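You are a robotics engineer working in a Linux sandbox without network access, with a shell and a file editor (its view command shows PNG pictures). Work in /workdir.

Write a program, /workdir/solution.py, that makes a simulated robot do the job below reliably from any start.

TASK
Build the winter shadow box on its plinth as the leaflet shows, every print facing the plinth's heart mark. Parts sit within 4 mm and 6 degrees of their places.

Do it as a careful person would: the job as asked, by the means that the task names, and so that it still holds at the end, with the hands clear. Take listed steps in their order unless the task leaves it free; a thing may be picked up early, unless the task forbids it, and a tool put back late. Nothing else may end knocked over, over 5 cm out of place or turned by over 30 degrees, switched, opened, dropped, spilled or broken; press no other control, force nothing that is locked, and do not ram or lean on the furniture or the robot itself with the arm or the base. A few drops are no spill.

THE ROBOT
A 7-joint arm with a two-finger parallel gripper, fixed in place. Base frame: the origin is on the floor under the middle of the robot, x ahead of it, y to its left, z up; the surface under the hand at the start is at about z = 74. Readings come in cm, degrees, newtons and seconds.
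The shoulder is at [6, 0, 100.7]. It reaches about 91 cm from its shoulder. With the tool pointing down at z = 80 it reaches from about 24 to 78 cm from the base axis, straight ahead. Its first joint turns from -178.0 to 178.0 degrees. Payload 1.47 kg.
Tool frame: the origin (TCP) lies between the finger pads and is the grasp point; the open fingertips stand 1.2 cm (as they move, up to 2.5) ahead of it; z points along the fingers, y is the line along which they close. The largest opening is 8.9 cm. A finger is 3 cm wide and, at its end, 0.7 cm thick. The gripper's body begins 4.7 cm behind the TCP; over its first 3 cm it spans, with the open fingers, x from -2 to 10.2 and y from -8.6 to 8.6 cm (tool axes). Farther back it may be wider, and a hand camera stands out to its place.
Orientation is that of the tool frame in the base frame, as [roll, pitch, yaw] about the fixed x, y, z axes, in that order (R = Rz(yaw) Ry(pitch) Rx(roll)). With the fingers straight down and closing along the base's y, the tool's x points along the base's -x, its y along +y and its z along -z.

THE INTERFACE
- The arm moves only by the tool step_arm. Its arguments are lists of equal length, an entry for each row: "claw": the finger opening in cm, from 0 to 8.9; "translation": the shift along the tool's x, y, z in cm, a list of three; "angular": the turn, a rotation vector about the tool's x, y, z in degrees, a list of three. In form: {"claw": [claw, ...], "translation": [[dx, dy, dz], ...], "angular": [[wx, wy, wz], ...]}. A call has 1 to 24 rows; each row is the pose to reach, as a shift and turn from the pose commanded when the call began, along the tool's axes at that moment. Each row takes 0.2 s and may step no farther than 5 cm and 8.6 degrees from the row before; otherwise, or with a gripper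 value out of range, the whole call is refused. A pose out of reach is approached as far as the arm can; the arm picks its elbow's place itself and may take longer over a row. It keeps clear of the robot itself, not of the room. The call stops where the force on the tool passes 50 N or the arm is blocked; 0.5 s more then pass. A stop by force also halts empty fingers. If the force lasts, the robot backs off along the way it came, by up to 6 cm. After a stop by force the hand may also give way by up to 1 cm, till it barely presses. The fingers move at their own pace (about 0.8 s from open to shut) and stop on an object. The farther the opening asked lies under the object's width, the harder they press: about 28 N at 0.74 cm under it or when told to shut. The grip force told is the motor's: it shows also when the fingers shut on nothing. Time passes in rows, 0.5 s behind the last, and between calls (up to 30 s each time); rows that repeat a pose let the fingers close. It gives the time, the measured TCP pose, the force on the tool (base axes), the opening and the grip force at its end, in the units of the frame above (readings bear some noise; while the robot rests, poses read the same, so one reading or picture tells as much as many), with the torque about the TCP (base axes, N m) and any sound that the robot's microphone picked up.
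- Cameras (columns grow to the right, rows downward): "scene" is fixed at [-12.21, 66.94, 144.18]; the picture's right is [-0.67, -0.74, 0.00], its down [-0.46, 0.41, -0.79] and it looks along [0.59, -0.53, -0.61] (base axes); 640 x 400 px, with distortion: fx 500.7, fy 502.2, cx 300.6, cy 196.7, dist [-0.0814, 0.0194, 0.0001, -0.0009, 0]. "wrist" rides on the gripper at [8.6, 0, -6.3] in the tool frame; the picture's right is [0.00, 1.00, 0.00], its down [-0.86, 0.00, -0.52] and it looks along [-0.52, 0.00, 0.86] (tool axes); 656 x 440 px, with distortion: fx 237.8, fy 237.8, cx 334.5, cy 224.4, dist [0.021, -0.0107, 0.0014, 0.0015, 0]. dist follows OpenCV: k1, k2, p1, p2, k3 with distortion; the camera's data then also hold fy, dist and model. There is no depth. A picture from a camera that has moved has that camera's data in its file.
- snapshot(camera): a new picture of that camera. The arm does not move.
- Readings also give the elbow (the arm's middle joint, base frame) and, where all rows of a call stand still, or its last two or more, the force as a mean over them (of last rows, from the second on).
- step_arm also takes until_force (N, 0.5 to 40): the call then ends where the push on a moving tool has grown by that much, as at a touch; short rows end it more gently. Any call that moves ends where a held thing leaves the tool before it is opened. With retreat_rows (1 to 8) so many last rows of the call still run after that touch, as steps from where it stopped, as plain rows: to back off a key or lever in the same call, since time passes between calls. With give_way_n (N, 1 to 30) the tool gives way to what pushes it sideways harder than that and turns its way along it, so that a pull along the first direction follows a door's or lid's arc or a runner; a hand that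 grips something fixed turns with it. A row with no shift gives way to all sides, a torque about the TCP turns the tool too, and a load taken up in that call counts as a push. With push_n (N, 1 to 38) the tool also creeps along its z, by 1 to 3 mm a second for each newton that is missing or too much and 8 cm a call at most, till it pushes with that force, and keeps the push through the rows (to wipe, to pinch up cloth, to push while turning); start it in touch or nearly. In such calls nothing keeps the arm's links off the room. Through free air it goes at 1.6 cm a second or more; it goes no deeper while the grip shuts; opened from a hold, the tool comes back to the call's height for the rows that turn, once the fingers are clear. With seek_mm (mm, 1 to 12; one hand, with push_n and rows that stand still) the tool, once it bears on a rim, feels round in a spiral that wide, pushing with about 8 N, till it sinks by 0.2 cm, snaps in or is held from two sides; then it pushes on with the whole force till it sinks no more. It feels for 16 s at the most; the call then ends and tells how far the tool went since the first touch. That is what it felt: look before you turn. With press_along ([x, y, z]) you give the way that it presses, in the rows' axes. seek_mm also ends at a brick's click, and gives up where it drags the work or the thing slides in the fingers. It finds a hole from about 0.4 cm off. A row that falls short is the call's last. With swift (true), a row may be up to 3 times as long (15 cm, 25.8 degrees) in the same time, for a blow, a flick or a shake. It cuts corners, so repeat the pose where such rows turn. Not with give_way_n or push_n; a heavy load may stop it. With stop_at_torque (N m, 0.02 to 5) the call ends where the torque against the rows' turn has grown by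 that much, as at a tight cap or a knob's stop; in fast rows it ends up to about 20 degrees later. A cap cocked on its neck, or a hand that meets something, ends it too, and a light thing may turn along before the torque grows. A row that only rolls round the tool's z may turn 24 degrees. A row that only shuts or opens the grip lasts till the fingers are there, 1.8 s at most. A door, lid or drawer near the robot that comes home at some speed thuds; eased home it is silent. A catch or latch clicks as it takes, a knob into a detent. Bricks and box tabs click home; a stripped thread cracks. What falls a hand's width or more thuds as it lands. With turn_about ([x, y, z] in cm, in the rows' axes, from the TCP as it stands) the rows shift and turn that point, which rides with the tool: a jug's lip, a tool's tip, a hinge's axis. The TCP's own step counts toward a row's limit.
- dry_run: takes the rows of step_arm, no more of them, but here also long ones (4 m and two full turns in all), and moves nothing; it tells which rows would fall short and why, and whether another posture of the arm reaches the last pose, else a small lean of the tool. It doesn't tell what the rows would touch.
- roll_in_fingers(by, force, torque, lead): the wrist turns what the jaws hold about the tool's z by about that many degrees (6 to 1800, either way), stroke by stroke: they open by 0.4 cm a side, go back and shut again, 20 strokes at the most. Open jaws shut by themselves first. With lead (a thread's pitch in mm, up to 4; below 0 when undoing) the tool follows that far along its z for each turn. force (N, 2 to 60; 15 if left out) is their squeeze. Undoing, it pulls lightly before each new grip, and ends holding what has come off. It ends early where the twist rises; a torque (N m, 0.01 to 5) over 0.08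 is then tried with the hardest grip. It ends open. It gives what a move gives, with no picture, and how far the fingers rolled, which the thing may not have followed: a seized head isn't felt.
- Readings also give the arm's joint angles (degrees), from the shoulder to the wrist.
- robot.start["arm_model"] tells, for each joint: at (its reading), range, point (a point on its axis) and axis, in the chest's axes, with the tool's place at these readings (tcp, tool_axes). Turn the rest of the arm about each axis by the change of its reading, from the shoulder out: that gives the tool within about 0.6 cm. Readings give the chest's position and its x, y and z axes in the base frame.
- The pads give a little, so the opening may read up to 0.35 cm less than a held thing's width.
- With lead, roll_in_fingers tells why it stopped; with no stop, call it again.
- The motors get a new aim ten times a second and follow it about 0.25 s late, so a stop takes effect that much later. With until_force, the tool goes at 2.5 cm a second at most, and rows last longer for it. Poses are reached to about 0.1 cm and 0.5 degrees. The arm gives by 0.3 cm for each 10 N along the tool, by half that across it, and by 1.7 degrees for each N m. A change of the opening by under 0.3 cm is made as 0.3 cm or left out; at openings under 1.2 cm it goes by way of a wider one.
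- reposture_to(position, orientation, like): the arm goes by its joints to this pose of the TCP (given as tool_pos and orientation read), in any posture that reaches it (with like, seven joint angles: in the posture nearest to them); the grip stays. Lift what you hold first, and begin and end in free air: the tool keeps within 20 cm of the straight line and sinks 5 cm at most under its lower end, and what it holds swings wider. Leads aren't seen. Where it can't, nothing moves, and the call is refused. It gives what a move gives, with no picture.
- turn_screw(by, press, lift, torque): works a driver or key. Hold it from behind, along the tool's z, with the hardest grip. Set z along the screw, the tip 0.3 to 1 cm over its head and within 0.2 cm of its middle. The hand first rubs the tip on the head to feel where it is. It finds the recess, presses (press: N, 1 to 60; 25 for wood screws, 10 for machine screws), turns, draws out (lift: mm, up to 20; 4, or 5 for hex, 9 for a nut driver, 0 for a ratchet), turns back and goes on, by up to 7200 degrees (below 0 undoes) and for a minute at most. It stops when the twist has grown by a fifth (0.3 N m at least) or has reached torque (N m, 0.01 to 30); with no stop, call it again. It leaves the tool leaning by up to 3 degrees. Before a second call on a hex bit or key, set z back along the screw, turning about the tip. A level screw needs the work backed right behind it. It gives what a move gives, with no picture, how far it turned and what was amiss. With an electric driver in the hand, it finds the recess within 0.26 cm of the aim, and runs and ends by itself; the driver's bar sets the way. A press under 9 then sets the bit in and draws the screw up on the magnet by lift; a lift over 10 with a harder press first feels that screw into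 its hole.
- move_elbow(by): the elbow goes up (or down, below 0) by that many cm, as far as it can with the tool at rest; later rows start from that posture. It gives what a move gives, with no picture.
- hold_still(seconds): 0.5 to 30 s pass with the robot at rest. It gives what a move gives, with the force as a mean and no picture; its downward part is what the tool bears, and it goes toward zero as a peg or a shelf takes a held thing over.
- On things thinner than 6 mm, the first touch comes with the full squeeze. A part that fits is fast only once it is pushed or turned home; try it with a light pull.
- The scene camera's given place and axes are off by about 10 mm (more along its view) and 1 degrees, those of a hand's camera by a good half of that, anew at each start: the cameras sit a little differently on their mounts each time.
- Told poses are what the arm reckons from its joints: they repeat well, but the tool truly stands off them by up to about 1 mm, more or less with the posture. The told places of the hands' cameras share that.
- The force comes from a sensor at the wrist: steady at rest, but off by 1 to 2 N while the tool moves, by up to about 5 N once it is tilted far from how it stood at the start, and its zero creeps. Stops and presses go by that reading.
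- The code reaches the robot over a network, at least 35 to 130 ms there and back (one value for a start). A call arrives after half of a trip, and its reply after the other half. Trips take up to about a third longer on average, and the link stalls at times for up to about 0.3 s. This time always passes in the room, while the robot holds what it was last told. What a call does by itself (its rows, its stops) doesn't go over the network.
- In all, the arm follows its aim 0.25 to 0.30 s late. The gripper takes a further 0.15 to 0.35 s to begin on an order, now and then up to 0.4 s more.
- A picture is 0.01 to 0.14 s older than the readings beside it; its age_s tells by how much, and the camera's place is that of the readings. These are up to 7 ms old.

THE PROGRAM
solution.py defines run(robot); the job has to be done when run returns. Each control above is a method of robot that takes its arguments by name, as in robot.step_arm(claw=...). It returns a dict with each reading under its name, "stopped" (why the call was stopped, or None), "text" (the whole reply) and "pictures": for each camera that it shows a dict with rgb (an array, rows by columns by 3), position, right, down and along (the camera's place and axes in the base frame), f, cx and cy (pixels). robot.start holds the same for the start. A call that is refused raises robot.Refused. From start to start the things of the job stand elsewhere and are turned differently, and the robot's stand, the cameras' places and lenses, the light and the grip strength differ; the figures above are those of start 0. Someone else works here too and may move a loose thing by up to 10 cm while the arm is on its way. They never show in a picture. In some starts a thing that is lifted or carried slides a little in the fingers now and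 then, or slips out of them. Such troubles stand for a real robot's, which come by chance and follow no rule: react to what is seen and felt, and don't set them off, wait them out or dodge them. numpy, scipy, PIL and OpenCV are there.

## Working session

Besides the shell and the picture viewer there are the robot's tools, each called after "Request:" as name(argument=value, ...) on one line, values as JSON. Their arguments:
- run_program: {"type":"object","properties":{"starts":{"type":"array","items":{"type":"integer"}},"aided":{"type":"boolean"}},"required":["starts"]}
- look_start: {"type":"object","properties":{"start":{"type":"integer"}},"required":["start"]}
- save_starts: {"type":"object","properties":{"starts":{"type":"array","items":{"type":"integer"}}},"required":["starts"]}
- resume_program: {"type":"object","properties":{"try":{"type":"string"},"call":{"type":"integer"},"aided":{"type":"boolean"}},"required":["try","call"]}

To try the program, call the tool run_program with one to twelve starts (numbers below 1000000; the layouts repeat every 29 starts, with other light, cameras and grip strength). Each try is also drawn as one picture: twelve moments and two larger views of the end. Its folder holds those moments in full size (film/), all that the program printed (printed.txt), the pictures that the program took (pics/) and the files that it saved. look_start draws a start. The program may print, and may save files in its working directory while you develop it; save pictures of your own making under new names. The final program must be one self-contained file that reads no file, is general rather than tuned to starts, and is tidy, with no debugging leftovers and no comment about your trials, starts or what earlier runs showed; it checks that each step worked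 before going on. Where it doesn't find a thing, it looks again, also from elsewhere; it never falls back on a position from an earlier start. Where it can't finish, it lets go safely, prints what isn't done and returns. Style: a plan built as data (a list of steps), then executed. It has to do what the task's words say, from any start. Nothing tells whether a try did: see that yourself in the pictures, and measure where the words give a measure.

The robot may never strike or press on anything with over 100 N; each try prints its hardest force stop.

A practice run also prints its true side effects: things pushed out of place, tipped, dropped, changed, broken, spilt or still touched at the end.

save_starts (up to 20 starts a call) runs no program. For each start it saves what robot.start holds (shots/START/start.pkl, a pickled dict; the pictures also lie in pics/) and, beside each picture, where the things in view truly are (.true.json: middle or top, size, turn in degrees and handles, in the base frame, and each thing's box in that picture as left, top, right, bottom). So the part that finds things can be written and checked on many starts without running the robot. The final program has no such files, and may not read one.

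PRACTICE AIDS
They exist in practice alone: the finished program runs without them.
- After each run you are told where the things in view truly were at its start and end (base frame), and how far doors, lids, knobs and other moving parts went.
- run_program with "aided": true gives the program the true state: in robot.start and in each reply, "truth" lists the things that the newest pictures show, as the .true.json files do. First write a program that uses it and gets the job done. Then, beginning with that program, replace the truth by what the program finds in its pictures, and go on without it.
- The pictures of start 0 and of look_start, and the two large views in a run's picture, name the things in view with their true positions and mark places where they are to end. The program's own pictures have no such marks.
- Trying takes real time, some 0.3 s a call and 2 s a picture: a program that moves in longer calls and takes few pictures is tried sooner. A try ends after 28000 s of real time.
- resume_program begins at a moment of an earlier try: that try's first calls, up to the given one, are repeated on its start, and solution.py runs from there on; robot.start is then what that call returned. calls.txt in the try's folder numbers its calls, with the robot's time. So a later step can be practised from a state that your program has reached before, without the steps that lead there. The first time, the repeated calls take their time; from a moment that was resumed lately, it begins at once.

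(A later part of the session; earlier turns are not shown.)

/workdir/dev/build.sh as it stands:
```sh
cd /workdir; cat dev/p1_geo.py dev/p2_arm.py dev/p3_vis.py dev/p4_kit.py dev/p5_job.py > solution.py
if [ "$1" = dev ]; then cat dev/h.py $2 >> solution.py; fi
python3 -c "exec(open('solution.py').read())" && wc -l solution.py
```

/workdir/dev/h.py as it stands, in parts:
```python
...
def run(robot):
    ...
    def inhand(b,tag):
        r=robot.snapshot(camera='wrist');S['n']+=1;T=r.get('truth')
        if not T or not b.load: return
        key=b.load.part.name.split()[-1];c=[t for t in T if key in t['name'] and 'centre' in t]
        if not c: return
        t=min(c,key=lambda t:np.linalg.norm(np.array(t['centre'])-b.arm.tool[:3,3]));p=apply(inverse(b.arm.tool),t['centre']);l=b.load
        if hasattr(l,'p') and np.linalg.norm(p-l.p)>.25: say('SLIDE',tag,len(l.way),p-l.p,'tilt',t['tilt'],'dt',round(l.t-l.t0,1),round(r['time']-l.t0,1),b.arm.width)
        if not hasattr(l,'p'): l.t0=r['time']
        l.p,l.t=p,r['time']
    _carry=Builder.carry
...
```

```bash
cd /workdir && cat dev/p3_vis.py dev/p4_kit.py
```

```text
# ---------------------------------------------------------------- pictures and model fitting

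class Picture:
    """One picture. `mount` corrects the camera pose that came with it; `board` is the kit board's colour."""

    def __init__(self, data, mount, board=None):
        axes = np.array([data['right'], data['down'], data['along']]).T
        self.told = pose(Rotation.from_matrix(axes).as_matrix(), data['position'])
        self.mount, self.board, self.maps = mount, board, {}
        self.focal = np.array([data['f'], data.get('fy', data['f'])])
        self.middle = np.array([data['cx'], data['cy']])
        self.dist = np.array(data.get('dist', np.zeros(5)), float)
        self.rgb = np.asarray(data['rgb'], np.float32)
        self.size = np.array(self.rgb.shape[1::-1])

    @property
    def camera(self):
        return self.told @ self.mount

    def project(self, points, camera=None):
        seen = apply(inverse(self.camera if camera is None else camera), points)
        depth = np.maximum(seen[..., 2], 1e-3)
        x, y = np.clip(seen[..., 0] / depth, -1.9, 1.9), np.clip(seen[..., 1] / depth, -1.4, 1.4)
        k1, k2, p1, p2, k3 = self.dist
        r = x * x + y * y
        radial = 1 + r * (k1 + r * (k2 + r * k3))
        bent = np.stack([x * radial + 2 * p1 * x * y + p2 * (r + 2 * x * x),
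                         y * radial + p1 * (r + 2 * y * y) + 2 * p2 * x * y], -1)
        return bent * self.focal + self.middle

    def holds(self, pixels, border=2):
        return ((pixels > border) & (pixels < self.size - 1 - border)).all(-1)

    def sample(self, pixels, image=None):
        image = self.rgb if image is None else image
        where = [pixels[..., 1], pixels[..., 0]]
        if image.ndim == 2:
            return map_coordinates(image, where, order=1, mode='nearest')
        return np.stack([map_coordinates(image[..., c], where, order=1, mode='nearest')
                         for c in range(image.shape[2])], -1)

    def likeness(self, colour):
        """How like the colour each pixel is, from 0 to 1, in any shade and also where it is overexposed."""
        if colour not in self.maps:
            smooth = cv2.GaussianBlur(self.rgb, (0, 0), 0.8) + 4
            shade = (self.board + 4) * np.exp([colour.red, 0, colour.blue])
            gains = smooth / shade
            gain = np.where(smooth[..., 1:2] < 252, gains[..., 1:2], gains.max(-1, keepdims=True))
            miss = np.log(smooth / np.minimum(gain * shade, 259))
            hue = (miss[..., 0] - miss[..., 1]) ** 2 + 0.5 * (miss[..., 2] - miss[..., 1]) ** 2
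            light = np.log(gain[..., 0])
            beyond = np.maximum(0, np.maximum(colour.darkest - light, light - colour.lightest))
            self.maps[colour] = np.exp(-0.5 * (hue / colour.spread ** 2 + (beyond / 0.15) ** 2))
        return self.maps[colour]


# A colour is given against the board's, in logarithms: its red and blue over its green, and its green's range.
Colour = namedtuple('Colour', 'red blue spread darkest lightest')
# A patch of a model: the hull of its points, or the polygon through them if it is flat, in one colour.
Patch = namedtuple('Patch', 'points colour flat weight', defaults=(False, 1.0))


def best_of(found):
    """Of pairs of a pose and a score, that with the highest score."""
    return max(found, key=lambda item: item[1])


def contrast(picture, frame, patch):
    """How much more of its colour lies just within a patch's outline than just beyond; at most 1."""
    points = apply(frame, patch.points)
    corners = picture.project(points)
    if not patch.flat:
        corners = corners[cv2.convexHull(corners.astype(np.float32), returnPoints=False)[:, 0]]
    corners = np.vstack([corners, corners[:1]])
    run = np.r_[0, np.linalg.norm(np.diff(corners, axis=0), axis=1).cumsum()]
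    rim = np.stack([np.interp(np.arange(64) * run[-1] / 64, run, column) for column in corners.T], -1)
    outward = unit(np.roll(rim, -1, 0) - np.roll(rim, 1, 0))[:, ::-1] * [1, -1]
    outward *= np.sign((outward * (rim - rim.mean(0))).sum())
    scale = picture.focal[0] / np.linalg.norm(points.mean(0) - picture.camera[:3, 3])
    depths = np.array([0.07, 0.15, 0.3, 0.55]) * min(scale, run[-1] / 7)
    pixels = rim + np.multiply.outer([-depths, depths], outward)
    within, beyond = picture.sample(pixels, picture.likeness(patch.colour))
    return ((within - beyond) * picture.holds(rim)).mean()


def agreement(pictures, frame, shape):
    total = sum(patch.weight * contrast(picture, frame, patch) for picture in pictures for patch in shape)
    return total / (len(pictures) * sum(abs(patch.weight) for patch in shape))


def match(pictures, frame, shape, doubt):
    """The pose near `frame` at which a shape's outlines agree best with the pictures, and how well."""
    free = np.diag(np.array(doubt, float))[np.flatnonzero(doubt)]
    best = np.zeros(len(free))
    for size in (0.6, 0.15):
        best = minimize(lambda x: 0.004 * x @ x - agreement(pictures, frame @ twist(x @ free), shape), best,
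                        method='Nelder-Mead', options=dict(
                            initial_simplex=np.vstack([best, best + size * np.eye(len(free))]),
                            xatol=0.02, fatol=0.002)).x
    frame = frame @ twist(best @ free)
    return frame, agreement(pictures, frame, shape)


def blobs(pictures, frame, colour, inner, outer, xs, ys, cell=0.3):
    """Places on a level where a disc of a colour is ringed by other colours, the clearest first."""
    ground = apply(frame, grid(np.arange(*xs, cell), np.arange(*ys, cell)))
    total, count = np.zeros((2, *ground.shape[:2]))
    for picture in pictures:
        pixels = picture.project(ground)
        seen = picture.holds(pixels) & (picture.sample(pixels).max(-1) > 0.3 * picture.board.max())
        total += seen * picture.sample(pixels, picture.likeness(colour))
        count += seen
    offsets = np.arange(-round(1.25 * outer / cell), round(1.25 * outer / cell) + 1) * cell
    radius = np.hypot(*np.meshgrid(offsets, offsets))
    disc, ring = radius < inner, (radius > outer) & (radius < 1.25 * outer)
    score = cv2.filter2D(total / np.maximum(count, 1.5), -1, disc / disc.sum() - ring / ring.sum())
    peaks = (score > 0.2) & (score == maximum_filter(score, round(2 * inner / cell)))
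    return ground[peaks][np.argsort(-score[peaks])]


# Kinds of mark: a dark groove, a step down or a step up in the direction `outward`, any change of colour.
GROOVE, FALL, RISE, CHANGE = range(4)
WARM, BLUE = (0.6, 0.4, 0.0), (0.0, 0.2, 0.8)


def marks(start, end, outward, kind, channel, spacing=0.7):
    """Marks along a line of a model. Columns: point, tangent, outward, colour channel, kind."""
    start, end = np.array(start, float), np.array(end, float)
    count = max(1, round(np.linalg.norm(end - start) / spacing))
    points = start + np.outer((np.arange(count) + 0.5) / count, end - start)
    rest = np.r_[unit(end - start), unit(outward), channel, kind]
    return np.hstack([points, np.tile(rest, (count, 1))])


def slot_marks(frame, length):
    """Marks of an empty slot that runs along the frame's y axis."""
    x, y = frame[:3, 0], frame[:3, 1]
    middle, half = frame[:3, 3], length / 2
    rows = [marks(middle - y * (half - 0.25), middle + y * (half - 0.25), x, GROOVE, WARM, 0.6)]
    for side in (-1, 1):
        tip = middle + y * side * half
        rows += [marks(tip - x * 0.05, tip + x * 0.05, y * side, RISE, WARM)] * 2
    return np.vstack(rows)


def measure(picture, frame, model, reach):
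    """Finds marks within `reach` pixels of where they should be: their rows, pixels and normals."""
    points = apply(frame, model[:, :3])
    pixels = picture.project(points)
    along = unit(picture.project(points + 0.05 * model[:, 3:6] @ frame[:3, :3].T) - pixels)
    outward = picture.project(points + 0.05 * model[:, 6:9] @ frame[:3, :3].T) - pixels
    normal = along[:, ::-1] * [1, -1]
    normal *= np.where((normal * outward).sum(1) < 0, -1, 1)[:, None]
    scale = picture.focal[0] / np.linalg.norm(points - picture.camera[:3, 3], axis=1).mean()
    offsets = np.arange(-reach - 9, reach + 9.01, 0.5)
    lines = pixels[:, None] + offsets[:, None] * normal[:, None]
    colours = np.mean([picture.sample(lines + side * along[:, None]) for side in (-1, 0, 1)], 0)
    grey = (colours * model[:, None, 9:12]).sum(-1)
    level = np.percentile(grey, 80, axis=1)[:, None] + 8
    width = max(2.4, 0.36 * scale)
    slope = gaussian_filter1d(grey, 2, axis=1, order=1) * 5 / level
    groove = gaussian_filter1d(grey, width, axis=1, order=2) * width ** 2 * 2 / level
    change = np.linalg.norm(gaussian_filter1d(colours, 2, axis=1, order=1), axis=-1) * 5 / level
    kind = model[:, 12].astype(int)
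    response = np.choose(kind[:, None], [groove, -slope, slope, change])
    best = np.where(abs(offsets) <= reach, response, -9).argmax(1)
    rows = np.arange(len(model))
    before, peak, after = (response[rows, best + k] for k in (-1, 0, 1))
    found = (peak >= before) & (peak >= after) & (peak > np.array([0.15, 0.035, 0.06, 0.05])[kind])
    found &= picture.holds(pixels, 6) & (level[:, 0] > 0.35 * np.median(picture.rgb @ np.array(WARM, np.float32)))
    offset = offsets[best] + 0.25 * (before - after) / np.minimum(before - 2 * peak + after, -1e-9)
    return model[found], (pixels + offset[:, None] * normal)[found], normal[found]


def fit(pictures, frame, model, doubt, reaches=(4, 2.5, 1.5), mount_doubt=None):
    """Adjusts the pose of a model so that its marks fall on what the pictures show.

    `doubt` says how far each of the six coordinates may be off. With `mount_doubt` the camera's mount
    is adjusted too. Returns the pose and the share of marks that agree with it.
    """
    doubts = np.r_[doubt, [] if mount_doubt is None else mount_doubt]
    start, mount, change = frame, pictures[0].mount, np.zeros(len(doubts))

    def misses(change):
        frame = start @ twist(change)
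        rows = []
        for picture, (seen, pixels, normals) in zip(pictures, findings):
            camera = picture.camera if mount_doubt is None else picture.told @ mount @ twist(change[6:])
            rows.append(((picture.project(apply(frame, seen[:, :3]), camera) - pixels) * normals).sum(1))
        return np.concatenate(rows)

    def cost(change):
        miss = misses(change) / (0.2 * reach)
        return np.r_[np.sign(miss) * np.sqrt(np.log1p(miss ** 2)), change / doubts]

    for reach in reaches:
        findings = [measure(picture, frame, model, reach) for picture in pictures]
        change = least_squares(cost, change, x_scale=doubts, max_nfev=25).x
        frame = start @ twist(change)
        if mount_doubt is not None:
            for picture in pictures:
                picture.mount = mount @ twist(change[6:])
    return frame, (abs(misses(change)) < 0.8).sum() / (len(pictures) * len(model))



# ---------------------------------------------------------------- the kit
# The kit's frame lies in the middle of the plinth's top, with x pointing away from the heart mark.
# A panel's frame lies in the middle of its foot, with z up and its print facing along -x.

PLINTH_HEIGHT = 77.0
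BOARD_TOP, TABLE_TOP, RACK_TOP = -2.0, -3.0, -0.4
TAB, THICKNESS = 1.3, 0.3
WHITE = Colour(0.1, -0.015, 0.04, -0.6, 1.0)
SNOW = Colour(0.14, 0.0, 0.06, -0.9, 1.0)
YELLOW = Colour(0.24, -0.44, 0.075, -0.3, 0.25)
OCHRE = Colour(0.45, -0.92, 0.22, -1.6, 0.0)
WOOD = Colour(0.33, -0.27, 0.1, -0.9, 0.1)
BROWN = Colour(0.34, -0.3, 0.1, -1.6, -0.7)
GREEN = Colour(-0.25, -0.3, 0.18, -1.7, -0.4)
TEAL = Colour(-0.55, -0.02, 0.2, -2.0, -0.5)
NAVY = Colour(0.0, 0.5, 0.2, -2.6, -0.9)
RED = Colour(0.95, 0.22, 0.25, -2.6, -0.8)


def mirrored(half):
    return tuple(half) + tuple((-y, z) for y, z in reversed(half))


@dataclass(frozen=True, eq=False)
class Panel:
    """A flat part that stands in a slot by its tab."""
    name: str
    colour: Colour
    outline: tuple              # (y, z), beginning at a corner of the tab
    station: tuple              # where the rack holds it
    slot: tuple                 # x, y and turn of its slot, in the plinth or in the lid's handle
    grip: tuple                 # y and z of the fingertips on it
    route: tuple                # way points of its foot
    opening: float = 1.6        # of the fingers on their way down
    beside: float = 0.7         # where, across the slot, its tab is set down first
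    tipped: float = 0.0         # how far it is tipped back as it goes in
    window: tuple = ()
    on_lid: bool = False

    def face(self, side):
        """What shows of its front (side -1) or back (side 1) when it stands in a slot."""
        return [Patch(np.array([(side * THICKNESS / 2, y, max(z, TAB)) for y, z in corners]), self.colour, True, weight)
                for corners, weight in ((self.outline, 1.0), (self.window, -1.0)) if corners]

    @property
    def bounds(self):
        ys, zs = zip(*self.outline)
        return (-THICKNESS / 2, min(ys), 0), (THICKNESS / 2, max(ys), max(zs))

    @property
    def slot_frame(self):
        return shift(*self.slot[:2]) @ turn('z', self.slot[2])

    @property
    def slot_length(self):
        return 2 * self.outline[0][0] + 0.15


SNOWMAN = Panel(
    'snowman', SNOW,
    mirrored([(0.8, 0), (0.8, TAB), (1.05, TAB), (1.1, 2.6), (0.6, 3.6), (0.7, 4.3), (0.45, 4.7), (0.45, 5.4)]),
    (-3, 15.5), (-3.4, -3.4, 0), (0, 2.2), ((-3, 15.5, 6), (-2.7, -3.4, 6)))
FIR_TREE = Panel(
    'fir tree', GREEN,
    mirrored([(0.6, 0), (0.6, TAB), (0.8, TAB), (0.8, 1.8), (1.5, 1.8), (0.6, 4.0), (0.05, 5.7)]),
    (-3, 23.5), (-3.4, 3.4, 0), (0, 2.2), ((-3, 23.5, 6), (-2.7, 3.4, 6)))
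VILLAGE = Panel(
    'village', OCHRE,
    ((4, 0), (4, TAB), (6, TAB), (5.5, 3.2), (4.3, 4.2), (3, 3.4), (1.5, 4.9), (0, 3.6), (-0.1, 4.8), (-0.8, 6.7),
     (-1.5, 4.8), (-1.5, 2.1), (-2.3, 2.1), (-2.3, 3.1), (-3.8, 4.2), (-5.3, 3.1), (-6, TAB), (-4, TAB), (-4, 0)),
    (2.5, 19.5), (-1.4, 0, 0), (-0.3, 2.3), ((2.5, 19.5, 6), (-0.7, 0, 6)))
HILLS = Panel(
    'snowy hills', SNOW,
    ((4.5, 0), (4.5, TAB), (6, TAB), (6, 5.8), (4.5, 6.7), (3, 7.1), (1.2, 6.2), (-0.5, 4.4), (-2, 5.4),
     (-4.2, 5.8), (-6, 5.1), (-6, TAB), (-4.5, TAB), (-4.5, 0)),
    (7, 19.5), (0.6, 0, 0), (2.6, 5.05), ((7, 19.5, 6), (1.3, 0, 6)), opening=1.2)
SKY = Panel(
    'night sky', NAVY, mirrored([(5, 0), (5, TAB), (6.5, TAB), (6.5, 10.3)]),
    (15.5, 19.5), (5.6, 0, 0), (0, 6.6), ((15.5, 19.5, 3), (15.5, 6, 4.5), (6.4, 0, 4.5)), opening=2.0, beside=0.8)
WALL_OUTLINE = mirrored([(3.5, 0), (3.5, TAB), (5.75, TAB), (5.75, 10.3)])
LEFT_WALL = Panel(
    'left wall', BROWN, WALL_OUTLINE,
    (10.5, -19.5), (0, 6.75, -90), (0, 7.2), ((10.5, -19.5, 12), (0, 7.55, 12)), opening=2.0, beside=-0.8)
RIGHT_WALL = Panel(
    'right wall', BROWN, WALL_OUTLINE,
    (15.5, -19.5), (0, -6.75, -90), (0, 7.2), ((15.5, -19.5, 12), (0, -7.55, 12)), opening=2.0, beside=0.8)
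FRAME = Panel(
    'window frame', RED, mirrored([(5.5, 0), (5.5, TAB), (6.5, TAB), (6.5, 10.3)]),
    (11.3, 19.5), (-5.6, 0, 0), (0, 6.8), ((11.3, 19.5, 3), (-6.8, 19.5, 5), (-6.8, 0, 4.5)),
    opening=2.4, beside=-0.8, tipped=-5.0, window=mirrored([(5.5, 2.6), (5.5, 7.3), (4, 8.3)]))
HEART = Panel(
    'heart topper', RED,
    mirrored([(0.6, 0), (0.6, TAB), (0.75, 2.2), (1.7, 3.1), (2, 3.9), (1.75, 4.6), (1.1, 4.9), (0.05, 4.4)]),
    (-8.5, 23.5), (0, 2.4, 0), (0, 2.0), ((-8.5, 23.5, 15), (0, 2.4, 15)), beside=0.58, on_lid=True)
ROUND = Panel(
    'round topper', TEAL,
    mirrored([(0.6, 0), (0.6, TAB), (0.85, 1.7), (1.55, 2.3), (1.8, 3.2), (1.55, 4.1), (0.9, 4.75), (0.05, 5)]),
    (-8.5, 15.5), (0, -2.4, 0), (0, 2.0), ((-8.5, 15.5, 15), (-5, -2.4, 15), (0, -2.4, 15)),
    beside=0.58, on_lid=True)
PANELS = (SNOWMAN, FIR_TREE, VILLAGE, HILLS, SKY, LEFT_WALL, RIGHT_WALL, FRAME, HEART, ROUND)
PLINTH_SLOTS = [(panel.slot_frame, panel.slot_length) for panel in PANELS if not panel.on_lid]


@dataclass(frozen=True, eq=False)
class Loose:
    """A white part that may lie anywhere about the board."""
    name: str
    shape: tuple
    bounds: tuple
    blob: tuple                 # radius that is white, radius beyond which it isn't
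    attitudes: tuple            # the ways that it may lie
    doubt: tuple
    seat: np.ndarray            # where it belongs


# The tea light's frame lies in the middle of its body, the lid's in the middle of its plate's top.
LIGHT_RADIUS, LIGHT_FOOT, WELL_DEPTH = 1.85, 1.4, 1.35
LIGHT_TOP = Patch(circle(LIGHT_RADIUS, 1.35), WHITE)
FLAME = Patch(np.vstack([circle(0.2, 1.6), circle(0.36, 2.1), circle(0.08, 3.1)]), YELLOW, weight=0.7)
TEA_LIGHT = Loose(
    'tea light', (Patch(np.vstack([circle(LIGHT_RADIUS, -LIGHT_FOOT), LIGHT_TOP.points]), WHITE), FLAME),
    ((-1.85, -1.85, -LIGHT_FOOT), (1.85, 1.85, 3.1)), (1.5, 2.7),
    (shift(), *(turn('z', way) @ turn('y', lean) for lean in (30, 60, 90) for way in range(0, 360, 20))),
    (0.7, 0.7, 0.7, 20, 20, 0), shift(3.2, 0, LIGHT_FOOT - WELL_DEPTH))
HANDLE_TOP, HANDLE_WIDTH, SKIRT = 1.5, 1.8, 0.9
LID = Loose(
    'lid', (Patch(corners_of((-6.3, -7.45, -1.3), (6.3, 7.45, 0)), WHITE),
            Patch(corners_of((-0.9, -4.5, 0), (0.9, 4.5, HANDLE_TOP)), WOOD, weight=0.7)),
    ((-6.3, -7.45, -1.3), (6.3, 7.45, HANDLE_TOP)), (6.0, 9.5),
    tuple(turn('z', way) for way in range(-90, 90, 10)), (1.5, 1.5, 0.5, 5, 5, 8), shift(z=9.4))
HANDLE_MARKS = np.vstack(
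    [slot_marks(topper.slot_frame, topper.slot_length) for topper in (HEART, ROUND)]
    + [marks((side * 0.9, -4.4, 0), (side * 0.9, 4.4, 0), (side, 0, 0), RISE, BLUE) for side in (-1, 1)]
    + [marks((-0.8, -4.5, 0), (0.8, -4.5, 0), (0, -1, 0), RISE, BLUE, 0.3)])

# The table, the board, the plinth in its nest and the two racks, as opposite corners.
FIXTURES = (((-60, -70, -9), (60, 70, TABLE_TOP)), ((-12, -28, -9), (18, 28, BOARD_TOP)), ((-8, -9.2, -9), (8, 9.2, 0)),
            ((-11, 12.5, -9), (18, 26.5, RACK_TOP)), ((8.5, -24, -9), (17.5, -15, RACK_TOP)))
```

```bash
cd /workdir && cat dev/p5_job.py
```

```text
# ---------------------------------------------------------------- finding things

LOOKOUTS = ((40, 22), (50, 5), (45, 40), (40, -20))
# Tool places over the plinth, with yaw and pitch, from which it is measured together with the camera's mount.
PLINTH_VIEWS = ((0, 0, 15, -90, 0), (0, -5, 15, -90, 25), (7, 0, 15, -90, 0), (0, 0, 8, -90, 0),
                (0, 0, 14, -180, 0), (0, 5, 15, -270, 25), (0, 0, 14, -270, 0), (0, 0, 8, -270, 0))
SURVEYS = (((-8, 18), (12, 14), (14, -2), (2, -12), (-8, 2)), ((-9, -16), (12, -20), (17, 6), (8, 30), (-6, 32)))
CAMERA_AHEAD = 8.6
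PLINTH_MARKS = np.vstack([slot_marks(frame, length) for frame, length in PLINTH_SLOTS])


def find_slots(picture, frame, span, turns, cell=0.2):
    """The pose within `span` of a frame at which the plinth's pattern of slots fits best, and how well."""
    half = round(9 / cell)
    cells = np.arange(-span - 9, span + 9.01, cell)
    grey = picture.sample(picture.project(apply(frame, grid(cells, cells)))) @ np.array(WARM, np.float32)
    filled = cv2.morphologyEx(grey, cv2.MORPH_CLOSE, np.ones((7, 7)))
    grooves = cv2.GaussianBlur((filled - grey) / (filled + 30), (0, 0), 1.2)
    found = []
    for way in turns:
        pattern = np.zeros((2 * half + 1,) * 2, np.float32)
        for slot, length in PLINTH_SLOTS:
            ends = apply(turn('z', way) @ slot, [(0, -length / 2, 0), (0, length / 2, 0)])[:, 1::-1] / cell + half
            cv2.line(pattern, *(ends * 16).round().astype(int).tolist(), 1, 1, cv2.LINE_8, 4)
        scores = cv2.matchTemplate(grooves, cv2.GaussianBlur(pattern, (0, 0), 1.5), cv2.TM_CCOEFF_NORMED)
        row, column = np.unravel_index(scores.argmax(), scores.shape)
        found.append((frame @ shift(row * cell - span, column * cell - span) @ turn('z', way), scores.max()))
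    return best_of(found)


def measure_plinth(pictures, kit):
    """The plinth's pose and the share of its marks that agree; corrects the mount of the pictures."""
    corners = corners_of((-5, -5, 0), (5, 5, 0))[::2]
    seen = []
    for picture in pictures:
        frame, _ = fit([picture], find_slots(picture, kit, 2.4, (-2, 0, 2))[0], PLINTH_MARKS, (1, 1, 1, 1, 1, 3))
        seen.append(picture.project(apply(frame, corners)))

    def misses(change):
        points = apply(kit @ twist(change), corners)
        pixels = [picture.project(points, picture.told @ twist(change[6:])) for picture in pictures]
        return np.r_[(np.array(pixels) - seen).ravel(), change / (3, 3, 3, 0.01, 0.01, 5, 1, 1, 1, 1, 1, 1)]

    change = least_squares(misses, np.zeros(12)).x
    for picture in pictures:
        picture.mount = twist(change[6:])
    return fit(pictures, kit @ twist(change), PLINTH_MARKS, (1, 1, 1, 0.01, 0.01, 2), (2.5, 1.5), np.ones(6))


def pose_of(loose, pictures, place):
    """The pose of a loose part that lies near a place, and how well the pictures agree."""
    for _ in range(2):
        frames = [shift(*place) @ attitude for attitude in loose.attitudes]
        frame, _ = best_of((frame, agreement(pictures, frame, loose.shape)) for frame in frames)
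        frame, score = match(pictures, frame, loose.shape, loose.doubt)
        place = frame[:3, 3]
    return frame, score


def sightings(loose, pictures, kit, taken):
    """Rough poses at which the pictures may show a loose part, the likeliest first; none within the boxes `taken`."""
    places = blobs(pictures, kit @ shift(z=-0.65), WHITE, *loose.blob, (-19, 27), (-38, 34))
    found = []
    for place in places[gaps(places, taken) > 0.5][:4]:
        aside = [np.linalg.norm(picture.project(place) - picture.middle) for picture in pictures]
        found.append(pose_of(loose, [pictures[index] for index in np.argsort(aside)[:3]], place))
        if found[-1][1] > 0.3:
            break
    return [frame for frame, score in sorted(found, key=lambda item: -item[1]) if score > 0.15]


def squared(light):
    """The tea light's pose with x in the plane of its lean; if it leans but little it stands upright."""
    axis = light[:3, 2]
    lean = tilt(light) if tilt(light) > 12 else 0
    return shift(*light[:3, 3]) @ turn('z', math.degrees(math.atan2(axis[1], axis[0])) if lean else 0) @ turn('y', lean)


# ---------------------------------------------------------------- the work

LIGHT_OPENING, LID_OPENING = 5.3, 4.0


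@dataclass
class Load:
    """What the hand holds."""
    part: object
    hold: np.ndarray            # the tool's pose in the part's frame
    way: list                   # the part's poses since it was taken
    least_width: float          # if the fingers read less, it is gone


class Builder:
    """Knows where the parts are and carries out the steps."""

    def __init__(self, robot):
        self.arm = Arm(robot)
        self.kit = self.handle = self.load = None
        self.places = {}

    # ---- moving about

    def obstacles(self, without=None):
        boxes = [(self.kit, low, high) for low, high in FIXTURES]
        boxes += [(frame, *part.bounds) for part, frame in self.places.items() if part is not without]
        # The leaflet leans back somewhere beyond the board and what lies there.
        foot = max([17.0] + [apply(inverse(self.kit), frame[:3, 3])[0] for frame in self.places.values()]) + 3
        return boxes + [(self.kit @ shift(foot, 0, TABLE_TOP) @ turn('y', 27), (0, -40, 0), (9, 40, 40))]

    @property
    def level(self):
        """Height at which the empty hand passes over all parts."""
        tops = [apply(frame, corners_of(*part.bounds))[:, 2].max() for part, frame in self.places.items()]
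        return max([self.kit[2, 3] + 9] + tops) + 7

    def room(self, tools, opening, part):
        """How much of its margins the hand keeps at the worst of some poses, when it is after a part."""
        points, margins = hand_points(opening)
        boxes = self.obstacles(part)
        return min((gaps(apply(tool, points), boxes) / margins).min() for tool in tools)

    def choose(self, options, opening, part):
        """Of options (how awkward, the choice, its tool poses) the easiest that has room and is in reach."""
        rooms = [self.room(tools, opening, part) for _, _, tools in options]
        costs = [awkward + 40 * max(0, 1.3 - room) for (awkward, _, _), room in zip(options, rooms)]
        for index in np.argsort(costs):
            _, choice, tools = options[index]
            if rooms[index] > 0.4 and self.arm.reaches(tools[0], self.level):
                return choice
        raise Trouble(f'the hand has no room for the {part.name}')

    def centre(self):
        """Takes the hand over the plinth, with the elbow straight up."""
        self.arm.travel(at_height(self.kit @ facing(-90), self.level + 2), self.level)
        self.arm.straighten(self.arm.aim)

    def view(self, x, y, above=0.0):
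        """A picture with the camera over a place of the kit's frame, or as near to it as the arm comes."""
        tool = self.kit @ shift(min(x, 17), y - CAMERA_AHEAD) @ facing(-90)
        tool[:2, 3] *= max(1, 27 / np.linalg.norm(tool[:2, 3]))
        with suppress(Trouble):
            self.arm.travel(at_height(tool, self.level + above), self.level)
        return self.arm.look()

    # ---- looking

    def find_plinth(self):
        arm = self.arm
        for x, y in LOOKOUTS:
            arm.straighten(shift(x, y, PLINTH_HEIGHT + 27) @ facing(-90))
            kit, score = find_slots(arm.look(), shift(x, y, PLINTH_HEIGHT), 35, range(0, 360, 4))
            if score < 0.35:
                continue
            pictures = []
            for *place, yaw, pitch in PLINTH_VIEWS:
                arm.travel(kit @ shift(*place) @ facing(yaw) @ turn('y', pitch), kit[2, 3] + 14)
                pictures.append(arm.look())
            kit, share = measure_plinth(pictures, kit)
            if share > 0.7:
                board = apply(kit, grid(np.arange(9, 17.0), np.arange(-8, 8.0), BOARD_TOP))
                colours = [picture.sample(pixels)[picture.holds(pixels)]
                           for picture in pictures for pixels in [picture.project(board)]]
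                self.kit, arm.mount, arm.board = kit, pictures[0].mount, np.median(np.vstack(colours), axis=0)
                self.places = {panel: self.station(panel) for panel in PANELS}
                return
        raise Trouble('the plinth was not found')

    def find(self, loose):
        """Looks the board over for a loose part, then measures it from near by."""
        pictures = []
        for survey in SURVEYS:
            pictures += [self.view(x, y, 6) for x, y in survey]
            if loose is not LID:
                self.places.update((LID, frame) for frame in sightings(LID, pictures, self.kit, [])[:1])
            taken = [(frame, *part.bounds) for part, frame in self.places.items() if part is not loose]
            for rough in sightings(loose, pictures, self.kit, taken):
                x, y, _ = apply(inverse(self.kit), rough[:3, 3])
                near = [self.view(x + dx, y + dy) for dx, dy in ((-11, 3), (9, 3), (0, 13))]
                frame, score = pose_of(loose, near, rough[:3, 3])
                if score > 0.3:
                    self.places[loose] = frame
                    return frame
        raise Trouble(f'the {loose.name} was not found')

    def stands(self, panel, frame):
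        """Whether a panel stands at a pose; looks from up to three sides."""
        for x, y in ((-9, 0), (-11, 6), (9, 0)):
            eye = apply(inverse(self.kit) @ frame, (x, y, 0))
            picture = self.view(eye[0], eye[1] + 6 * abs(frame[0, 0]))
            seen, score = match([picture], frame, panel.face(np.sign(x)), (0.1, 0.2, 0.5, 0, 1.5, 0))
            if score > 0.15 and seen[2, 3] - frame[2, 3] < 0.45:
                return True
        return False

    # ---- handling

    def station(self, panel):
        return self.kit @ shift(*panel.station, RACK_TOP - TAB)

    def take(self, part, frame, hold, opening, width, above):
        """Comes down on a part from above and grips it; `width` is what the fingers should then read."""
        arm, grasp, squeeze = self.arm, frame @ hold, max(0.0, width - 0.8)
        arm.travel(raised(grasp, above), self.level, claw=opening)
        if isinstance(part, Loose):
            seen, score = match([arm.look()], frame, part.shape, (0.6, 0.6, 0, 0, 0, 0))
            if score < 0.2 or np.linalg.norm(seen[:3, 3] - frame[:3, 3]) > 0.5:
                raise Trouble(f'the {part.name} has moved')
        if arm.touch(grasp, 4, 0.4) and arm.tool[2, 3] > grasp[2, 3] + 0.3:
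            raise Trouble(f'the fingers met something on their way to the {part.name}')
        if not (width + squeeze) / 2 < arm.grip(squeeze) < 1.15 * width + 0.15:
            raise Trouble(f'the fingers missed the {part.name}')
        self.load = Load(part, hold, [frame], (width + squeeze) / 2)
        self.carry(raised(frame, TAB + 0.9), step=0.6)

    def holding(self):
        return self.load is not None and self.arm.width > self.load.least_width

    def carry(self, *frames, step=3.0):
        """Takes the held part through some poses."""
        self.load.way += frames
        self.arm.move(*(frame @ self.load.hold for frame in frames), step=step)
        if not self.holding():
            raise Trouble(f'the {self.load.part.name} slipped out')

    def height_over(self, frame):
        return self.arm.tool[2, 3] - (frame @ self.load.hold)[2, 3]

    def set_down(self, frame):
        """Lowers the held part until it stands at about a pose; notes how far it has slid in the fingers."""
        if not self.arm.touch(raised(frame, -1.0) @ self.load.hold) or not self.holding():
            raise Trouble(f'the {self.load.part.name} met nothing where it was to be set down')
        self.load.hold = inverse(frame) @ raised(frame @ self.load.hold, self.height_over(frame))

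    def lower_in(self, seat, depth, across):
        """Lowers the held part into an opening of some depth; if it stays on the rim, feels round for it."""
        arm, hold = self.arm, self.load.hold
        self.carry(raised(seat, depth + 0.35), step=0.3)
        arm.feel(raised(seat, -0.3) @ hold, 3, 0.15)
        for radius in (0.12, 0.22, 0.35, 0.5, None):
            height = self.height_over(seat)
            if not self.holding():
                raise Trouble(f'the {self.load.part.name} slipped out')
            if height < depth - 0.55:
                return
            if radius is None:
                raise Trouble(f'the {self.load.part.name} does not go in')
            spiral = [shift(min(across, radius, 0.05 * k) * math.cos(k * math.pi / 4),
                            min(radius, 0.07 * k) * math.sin(k * math.pi / 4)) for k in range(1, 17)] + [shift()] * 2
            arm.follow([raised(seat, height) @ offset @ hold for offset in spiral],
                       push_n=4, press_along=(-(seat @ hold)[2, :3]).tolist())

    def release(self, frame):
        """Opens the fingers and lifts the hand clear."""
        arm, self.places[self.load.part], self.load = self.arm, frame, None
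        arm.grip(arm.width + (0.9 if arm.width < 1 else 1.4))
        arm.move(raised(arm.aim, 4), step=1)
        arm.move(at_height(arm.aim, max(self.level, arm.aim[2, 3])))

    def let_go(self):
        """After a trouble: puts back what the hand still holds and lifts the hand clear."""
        arm = self.arm
        if self.holding():
            way, hold = self.load.way, self.load.hold
            here = np.argmin([np.linalg.norm((frame @ hold - arm.tool)[:3, 3]) for frame in way[1:]]) + 1
            with suppress(Trouble):
                self.carry(raised(arm.aim, 1) @ inverse(hold), *way[here:0:-1], step=1.5)
                if isinstance(self.load.part, Panel):
                    self.lower_in(way[0], TAB, 0.2)
            arm.touch(raised(arm.aim, -16) if self.height_over(way[0]) > 0.5 else arm.aim)
            self.release(way[0])
        elif self.kit is not None:
            self.load = None
            arm.grip(min(8.9, max(arm.claw, arm.width + 0.6)))
            arm.move(at_height(arm.aim, max(self.level, arm.aim[2, 3])), step=1.5)

    # ---- the steps

    def insert_panel(self, panel):
        arm, station = self.arm, self.station(panel)
        seat = (self.handle if panel.on_lid else self.kit) @ panel.slot_frame @ shift(z=-TAB)
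        self.centre()
        if not self.stands(panel, station):
            if self.stands(panel, seat):
                self.places[panel] = seat
                return
            raise Trouble(f'the {panel.name} is neither in the rack nor in its slot')
        route = [self.kit @ shift(*point) @ turn('z', panel.slot[2] if k else 0) for k, point in enumerate(panel.route)]
        # Where the rack is far off, the tool leans in the panel's plane.
        for lean in range(0, 41, 4):
            hold = shift(0, *panel.grip) @ turn('x', lean) @ shift(z=tip_lead(THICKNESS)) @ facing(-90)
            if max(map(stretch, (station @ hold, at_height(station @ hold, self.level), route[0] @ hold))) < FULL_STRETCH:
                break
        self.take(panel, station, hold, panel.opening, THICKNESS, 4.8)
        tipped = seat @ turn('y', panel.tipped)
        rim = seat @ shift(panel.beside, 0, TAB) @ turn('y', panel.tipped)
        self.carry(*route, raised(rim, 3))
        self.set_down(rim)
        self.carry(raised(rim, 0.35), step=0.3)
        self.lower_in(tipped, TAB, 0.2)
        if panel.tipped:
            # It comes upright between loose fingers, so that it can find its way between the walls.
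            self.carry(raised(seat @ turn('y', 0.6 * panel.tipped), self.height_over(tipped)), step=0.1)
            arm.grip(0.8)
            arm.move(seat @ self.load.hold, step=0.15)
            arm.grip(0)
        self.release(seat)
        if not self.stands(panel, seat):
            raise Trouble(f'the {panel.name} does not stand in its slot')

    def light_hold(self, light):
        """A hold on the tea light as it lies: along its axis if possible, else with the camera on the flame's side."""
        options = []
        for way in range(0, 360, 12):
            for pitch in (0, 15, -15, 30, -30):
                attitude = turn('y', -tilt(light)) @ turn('z', way) @ turn('y', pitch)
                angle = math.degrees(math.acos(np.clip(attitude[2, 2], -1, 1)))
                past = max(0.65, 1.05 - angle / 40)
                hold = shift(z=0.45) @ attitude @ shift(z=tip_lead(2 * LIGHT_RADIUS) - past) @ facing(-180)
                askew = math.degrees(math.asin(min(1, abs(hold[2, 1]))))
                awkward = angle + 2 * askew + 0.6 * abs(pitch) + 40 * (angle > 45 and hold[2, 0] < 0)
                if askew < 26:
                    options.append((awkward + 0.01 * abs(wrist_yaw(light @ hold) + 150), hold, [light @ hold]))
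        return self.choose(options, LIGHT_OPENING, TEA_LIGHT)

    def resting_place(self, light, hold):
        """A free place on the board to set the tea light down, so nearly upright that it comes to stand."""
        spots = apply(self.kit, grid(np.arange(-9.5, 14, 2.5), np.arange(-25, 11, 2.5), BOARD_TOP + 1.5)).reshape(-1, 3)
        spots = spots[gaps(spots, self.obstacles(TEA_LIGHT)[2:]) > 3.2]
        options = []
        for lean in {min(lean, tilt(light)) for lean in (0, 15, 28, 90)}:
            height = LIGHT_FOOT * math.cos(math.radians(lean)) + LIGHT_RADIUS * math.sin(math.radians(lean))
            for spot in spots:
                for way in range(0, 360, 30):
                    rest = shift(*spot) @ shift(z=height - 1.5) @ turn('z', way) @ turn('y', lean)
                    tools = [rest @ hold]
                    if lean > 45:
                        # If it can't be stood up from this hold, it is laid where the best hold can be had.
                        tools.append(rest @ turn('y', -60) @ shift(z=2) @ facing(-180))
                    awkward = math.hypot(tilt(tools[0]), 2 * lean) + 0.2 * np.linalg.norm(spot - light[:3, 3])
                    options.append((awkward, rest, tools))
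        return self.choose(options, LIGHT_OPENING, TEA_LIGHT)

    def lift_to(self, frame):
        """Carries the held part to above a pose, no higher than is needed to pass over things."""
        part, hold = self.load.part, self.load.hold
        ends, radius = (self.arm.aim, frame @ hold), np.linalg.norm(part.bounds[0])
        for height in np.r_[np.arange(max(ends[0][2, 3], ends[1][2, 3] + 3), self.level, 1.5), self.level]:
            over = [at_height(tool, height) for tool in ends]
            tools = between(*over, 1.5)
            middles = np.array([(tool @ inverse(hold))[:3, 3] for tool in tools])
            if self.room(tools, self.arm.width, part) > 1.3 and gaps(middles, self.obstacles(part)).min() > radius + 1:
                break
        self.carry(*(tool @ inverse(hold) for tool in over), raised(frame, 3))

    def insert_light(self):
        self.centre()
        for _ in range(4):
            light = self.places[TEA_LIGHT] = squared(self.find(TEA_LIGHT))
            hold = self.light_hold(light)
            ready = tilt(light) < 1 and tilt(hold) < 1
            if ready:
                rest = self.kit @ TEA_LIGHT.seat @ turn('z', -180 - wrist_yaw(self.kit @ hold))
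            else:
                rest = self.resting_place(light, hold)
            self.take(TEA_LIGHT, light, hold, LIGHT_OPENING, 2 * LIGHT_RADIUS, 5.5)
            if ready:
                break
            self.lift_to(rest)
            self.set_down(rest)
            self.release(rest)
            self.centre()
        else:
            raise Trouble('the tea light does not come to stand')
        rim = shift(y=-4.2, z=WELL_DEPTH) @ rest
        self.lift_to(rim)
        self.set_down(rim)
        self.carry(raised(rim, 0.35), step=0.3)
        self.lower_in(rest, WELL_DEPTH, 0.5)
        self.release(rest)
        x, y, _ = TEA_LIGHT.seat[:3, 3]
        seen, score = match([self.view(x + 3, y + dy) for dy in (12, 1)], rest, (LIGHT_TOP, FLAME), (0.4, 0.4, 0.7, 0, 0, 0))
        if score < 0.2 or np.linalg.norm(seen[:3, 3] - rest[:3, 3]) > 0.5:
            raise Trouble('the tea light does not stand in its well')

    def put_lid_on(self):
        arm, seat = self.arm, self.kit @ LID.seat
        self.centre()
        lid = self.find(LID)
        holds = [shift(z=0.15 + abs(pitch) / 40) @ turn('z', way) @ turn('x', pitch)
                 @ shift(z=tip_lead(HANDLE_WIDTH)) @ facing(-90) for pitch in (0, 15, -15) for way in (0, 180)]
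        options = [(tilt(hold) + 0.01 * abs(wrist_yaw(lid @ hold) + 130), hold, [lid @ hold]) for hold in holds]
        hold = self.choose(options, LID_OPENING, LID)
        self.take(LID, lid, hold, LID_OPENING, HANDLE_WIDTH, 4)
        seat = seat @ turn('z', 180 * (hold[1, 0] < 0))
        self.lift_to(raised(seat, 0.8))
        # The lid may sit a little askew in the fingers: see how, and go by that.
        seen, score = match([arm.look()], arm.tool @ inverse(hold), LID.shape, (0.7, 0.7, 0.7, 4, 4, 3))
        if score < 0.35:
            raise Trouble('the lid is not seen in the hand')
        self.load.hold = inverse(seen) @ arm.tool
        self.carry(raised(seat, 3), step=1)
        self.lower_in(seat, SKIRT, 0.5)
        self.release(seat)
        self.measure_lid()

    def measure_lid(self):
        """Checks that the lid sits on the box, and notes where the slots in its handle are."""
        seat = self.kit @ LID.seat
        pictures = [self.view(x, CAMERA_AHEAD) for x in (-6, 0)]
        seen, score = match(pictures, seat, LID.shape, (0.5, 0.5, 0.5, 3, 3, 3))
        if score < 0.35 or tilt(seen) > 2 or np.linalg.norm(seen[:3, 3] - seat[:3, 3]) > 0.4:
            raise Trouble('the lid does not sit on the box')
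        level = at_height(shift(*seen[:3, 3]) @ turn('z', heading(seen)), seat[2, 3] + HANDLE_TOP)
        self.handle, _ = fit(pictures[1:], level, HANDLE_MARKS, (0.3, 0.3, 0.02, 0.01, 0.01, 1))

    def withdraw(self):
        self.arm.travel(at_height(self.kit @ shift(-6) @ facing(-90), self.level + 5), self.level, claw=6)


# ---------------------------------------------------------------- the plan

ATTEMPTS = 6
Step = namedtuple('Step', 'title action arguments', defaults=((),))


def panel_step(panel):
    return Step(f'set the {panel.name} in its slot', Builder.insert_panel, (panel,))


PLAN = [
    Step('find the plinth', Builder.find_plinth),
    panel_step(SNOWMAN),
    panel_step(FIR_TREE),
    panel_step(VILLAGE),
    panel_step(HILLS),
    Step('set the tea light in its well', Builder.insert_light),
    panel_step(SKY),
    panel_step(LEFT_WALL),
    panel_step(RIGHT_WALL),
    panel_step(FRAME),
    Step('put the lid on', Builder.put_lid_on),
    panel_step(HEART),
    panel_step(ROUND),
    Step('take the hand away', Builder.withdraw),
]


def carry_out(builder, step, robot):
    """Tries a step until it has worked; false if it never does."""
    for _ in range(ATTEMPTS):
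        try:
            step.action(builder, *step.arguments)
            return True
        except (Trouble, robot.Refused) as trouble:
            print(f'{step.title}: {trouble}')
            with suppress(Trouble, robot.Refused):
                builder.let_go()
    return False


def run(robot):
    builder = Builder(robot)
    for number, step in enumerate(PLAN):
        if not carry_out(builder, step, robot):
            print('Not done:', '; '.join(left.title for left in PLAN[number:]))
            return
    print('The shadow box is built.')
```

```bash
cd /workdir && sed -i "s/round(r\['time'\]-l.t0,1)/round(b.arm.reply['time']-l.t0,1)/; s/l.t0=r\['time'\]/l.t0=b.arm.reply['time']/; s/l.p,l.t=p,r\['time'\]/l.p,l.t=p,b.arm.reply['time']/" dev/h.py && grep -n "time'" dev/h.py && bash dev/build.sh dev
```

```text
55:        if hasattr(l,'p') and np.linalg.norm(p-l.p)>.25: say('SLIDE',tag,len(l.way),p-l.p,'tilt',t['tilt'],'dt',round(l.t-l.t0,1),round(b.arm.reply['time']-l.t0,1),b.arm.width)
56:        if not hasattr(l,'p'): l.t0=b.arm.reply['time']
57:        l.p,l.t=p,b.arm.reply['time']
67:    def co(b,step,rb): say('==',step.title,b.arm.reply['time']);return _co(b,step,rb)
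1131 solution.py
```

Request:
run_program(starts=[49], aided=true)

```text
start 49: the program ran to its end; ended at 662 s after 422 calls; force stops 0; side effects: none; picture: runs/018_start49/film.png
truly, at the start (base frame, cm): night sky panel middle [56.7, 46.5, 80.5], turned -90.0 degrees; snowy hills panel middle [48.2, 46.5, 78.9], turned -90.0 degrees; village panel middle [43.7, 46.5, 78.7], turned -90.0 degrees; fir tree middle [38.2, 50.5, 78.2], turned -90.0 degrees; snowman middle [38.2, 42.5, 78.0], turned -90.0 degrees; side wall middle [51.7, 7.5, 80.5], turned -90.0 degrees; side wall middle [56.7, 7.5, 80.5], turned -90.0 degrees; window frame middle [52.5, 46.5, 80.5], turned -90.0 degrees; heart topper middle [32.7, 50.5, 77.8], turned -90.0 degrees; round topper middle [32.7, 42.5, 77.8], turned -90.0 degrees; battery tea light middle [60.7, 17.2, 76.8], turned -53.0 degrees; shadow box lid middle [38.2, 7.5, 76.4], turned -90.0 degrees; slotted plinth middle [41.2, 27.0, 76.0], turned -90.0 degrees; shadow box kit board middle [44.2, 27.0, 75.3], turned -90.0 degrees
truly, at the end (base frame, cm): side wall middle [41.2, 20.2, 80.9], turned -180.0 degrees; window frame middle [35.5, 27.0, 80.9], turned -90.0 degrees; heart topper middle [41.2, 29.4, 89.1], turned -91.0 degrees; round topper middle [41.2, 24.6, 89.1], turned -90.0 degrees; shadow box lid middle [41.2, 27.0, 86.5], turned -90.0 degrees; slotted plinth middle [41.2, 27.1, 76.0], turned -90.0 degrees; shadow box kit board middle [44.2, 27.0, 75.3], turned -90.0 degrees
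set the tea light in its well: the arm stopped: stopped in row 9: the held thing left the tool; the commanded pose is now the measured one
set the tea light in its well: the arm stopped: stopped in row 3: the held thing left the tool; the commanded pose is now the measured one
The shadow box is built.
```

```bash
cd /workdir && python3 dev/sum.py 018; grep -n -A45 "tea light in its" runs/018_start49/out.txt | cut -c1-230
```

```text
## runs/018_start49 20 plinth [41.1  27.03 76.97  0.    0.   -0.02] 1.0 [-0.37
   tea [135] STOP step_arm stopped in row 9: the held thing left the tool; the commanded pose is now the measured one [17.28 -9.68 10.37] [0.1, 0.1, 0.1] 2.89
   tea [135] TROUBLE carry the arm stopped: stopped in row 9: the held thing left the tool; the commanded pose is now the measured one
   tea [136] let_go False [17.28 -9.68 10.37] | battery tea light [18. -9.13 0.33] tilt 0 yaw -61.0
   tea [166] STOP step_arm stopped in row 3: the held thing left the tool; the commanded pose is now the measured one [18.1 -8.92 9.02] [-0.2, 0.0, 0.0] 2.58
   tea [166] TROUBLE carry the arm stopped: stopped in row 3: the held thing left the tool; the commanded pose is now the measured one
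   tea [167] let_go False [18.1 -8.92 9.02] | battery tea light [17.8 -9.13 0.33] tilt 0 yaw -62.0
28:[107] == set the tea light in its well 174.0
29-[119]   pose lid 3 [ -3.03 -19.64  -0.73] 0.8 0 0.46 | shadow box lid [ -2.89 -19.53  -0.57] tilt 0 yaw -90.0
30-[119]   pose tea light 3 [19.09 -9.78 -0.9 ] 26.5 0 0.5 | battery tea light [19.61 -9.83 -0.17] tilt 27 yaw -53.0
31-[125]   pose tea light 3 [19.17 -9.8  -1.04] 24.3 0 0.66 | battery tea light [19.61 -9.83 -0.17] tilt 27 yaw -53.0
32-[129]   match [0.07 0.05 0.   0.   0.   0.  ] 0.56 | battery tea light [19.61 -9.83 -0.17] tilt 27 yaw -53.0
33-[134] took tea light 3.71 yaw 1 pitch 15 [9.8, 42.6, 8.5, 82.2, -1.8, 69.8, -163.3]
34-[135] STOP step_arm stopped in row 9: the held thing left the tool; the commanded pose is now the measured one [17.28 -9.68 10.37] [0.1, 0.1, 0.1] 2.89
35-[135] TROUBLE carry the arm stopped: stopped in row 9: the held thing left the tool; the commanded pose is now the measured one
36-[136] let_go False [17.28 -9.68 10.37] | battery tea light [18.   -9.13  0.33] tilt 0 yaw -61.0
37-[150]   pose lid 3 [ -2.98 -19.6   -0.67] 1.4 0 0.55 | shadow box lid [ -2.89 -19.53  -0.57] tilt 0 yaw -90.0
38-[150]   pose tea light 3 [17.88 -9.16 -0.49] 2.3 0 0.4 | battery tea light [18.   -9.13  0.33] tilt 0 yaw -61.0
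39-[156]   pose tea light 3 [17.94 -9.13 -0.59] 2.3 0 0.6 | battery tea light [18.   -9.13  0.33] tilt 0 yaw -61.0
40-[160]   match [-0.04  0.04  0.    0.    0.    0.  ] 0.64 | battery tea light [18.   -9.13  0.33] tilt 0 yaw -61.0
41-[165] took tea light 3.71 yaw 0 pitch 15 [9.3, 39.8, 9.8, 86.0, -1.7, 68.8, -161.6]
42-[166] STOP step_arm stopped in row 3: the held thing left the tool; the commanded pose is now the measured one [18.1  -8.92  9.02] [-0.2, 0.0, 0.0] 2.58
43-[166] TROUBLE carry the arm stopped: stopped in row 3: the held thing left the tool; the commanded pose is now the measured one
44-[167] let_go False [18.1  -8.92  9.02] | battery tea light [17.8  -9.13  0.33] tilt 0 yaw -62.0
45-[181]   pose lid 3 [ -2.99 -19.59  -0.64] 1.1 0 0.54 | shadow box lid [ -2.89 -19.53  -0.57] tilt 0 yaw -90.0
46-[181]   pose tea light 3 [17.76 -9.15 -0.47] 2.2 0 0.38 | battery tea light [17.8  -9.13  0.33] tilt 0 yaw -62.0
47-[187]   pose tea light 3 [17.86 -9.13 -0.62] 2.5 0 0.6 | battery tea light [17.8  -9.13  0.33] tilt 0 yaw -62.0
48-[191]   match [-0.05  0.01  0.    0.    0.    0.  ] 0.63 | battery tea light [17.8  -9.13  0.33] tilt 0 yaw -62.0
49-[196] took tea light 3.67 yaw 0 pitch 15 [10.3, 39.7, 8.6, 86.2, -1.0, 68.7, -162.0]
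50-[200]   set_down [13.  -5.  -0.6] 0 hold [ 0.44 -0.    2.13] yaw -150 pitch 15
51-[215]   pose lid 3 [ -3.01 -19.58  -0.66] 1.1 0 0.57 | shadow box lid [ -2.89 -19.53  -0.57] tilt 0 yaw -90.0
52-[215]   pose tea light 3 [13.11 -5.19 -0.67] 6.2 0 0.46 | battery tea light [13.1  -5.03  0.33] tilt 0 yaw 148.0
53-[221]   pose tea light 3 [13.09 -5.07 -0.67] 2.4 0 0.56 | battery tea light [13.1  -5.03  0.33] tilt 0 yaw 148.0
54-[224]   match [-0.07  0.03  0.    0.    0.    0.  ] 0.62 | battery tea light [13.1  -5.03  0.33] tilt 0 yaw 148.0
55-[229] took tea light 3.67 yaw -132 pitch 0 [29.0, 24.1, -4.7, 114.1, 2.8, 42.0, -25.4]
56-[233]   set_down [ 3.2 -4.2  1.4] 0 hold [ 0.   -0.    1.72] yaw -180 pitch 0
57-[236]   lower_in [0.01 0.02 0.71] [-0.1  0.3  0.4]
58-[243]   match [-0.01  0.04 -0.    0.    0.    0.  ] 0.64 | battery tea light [ 3.3  -0.03  0.93] tilt 0 yaw 99.0
59-[243] == set the night sky in its slot 371.0
60-[247]   match [ 0.17 -0.08 -0.34 -0.   -0.02 -0.  ] 0.76 | night sky panel [15.59 19.47  3.53] tilt 0 yaw -90.0
61-[253] took night sky 0.27 yaw -90 pitch 4 [38.5, 47.8, 5.1, 64.5, -0.9, 65.1, -47.7]
62-[257]   set_down [ 6.4 -0.   0. ] 0 hold [ 0.   -0.17  9.04] yaw -90 pitch 4
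63-[260]   lower_in [-0.01  0.01  0.02] [-0.2 -0.1  0.4]
64-[265]   match [ 0.14 -0.05 -0.19  0.   -0.31 -0.  ] 0.78 | night sky panel [ 5.7  -0.03  3.93] tilt 0 yaw -90.0
65-[265] == set the left wall in its slot 407.5
66-[269]   match [ 0.06 -0.03 -0.04 -0.    0.62  0.  ] 0.45 | side wall [ 10.61 -19.53   3.53] tilt 0 yaw -90.0
67-[275] took left wall 0.27 yaw -90 pitch 0 [15.3, 5.9, -5.9, 126.7, 0.9, 47.6, -81.3]
68-[279]   set_down [0.   7.55 0.  ] 0 hold [0.   0.   9.64] yaw -180 pitch 0
69-[282]   lower_in [-0.01 -0.04 -0.01] [-0.6  0.1  0.3]
70-[287]   match [-0.03  0.01 -0.06  0.    1.67  0.  ] 0.41 | side wall [0.1  6.67 3.93] tilt 0 yaw -180.0
71-[287] == set the right wall in its slot 447.1
72-[291]   match [ 0.09 -0.    0.03 -0.    0.41 -0.  ] 0.53 | side wall [ 15.61 -19.53   3.53] tilt 0 yaw -90.0
73-[297] took right wall 0.27 yaw -90 pitch 0 [21.5, 14.4, -13.7, 116.0, 4.1, 49.9, -84.3]
```

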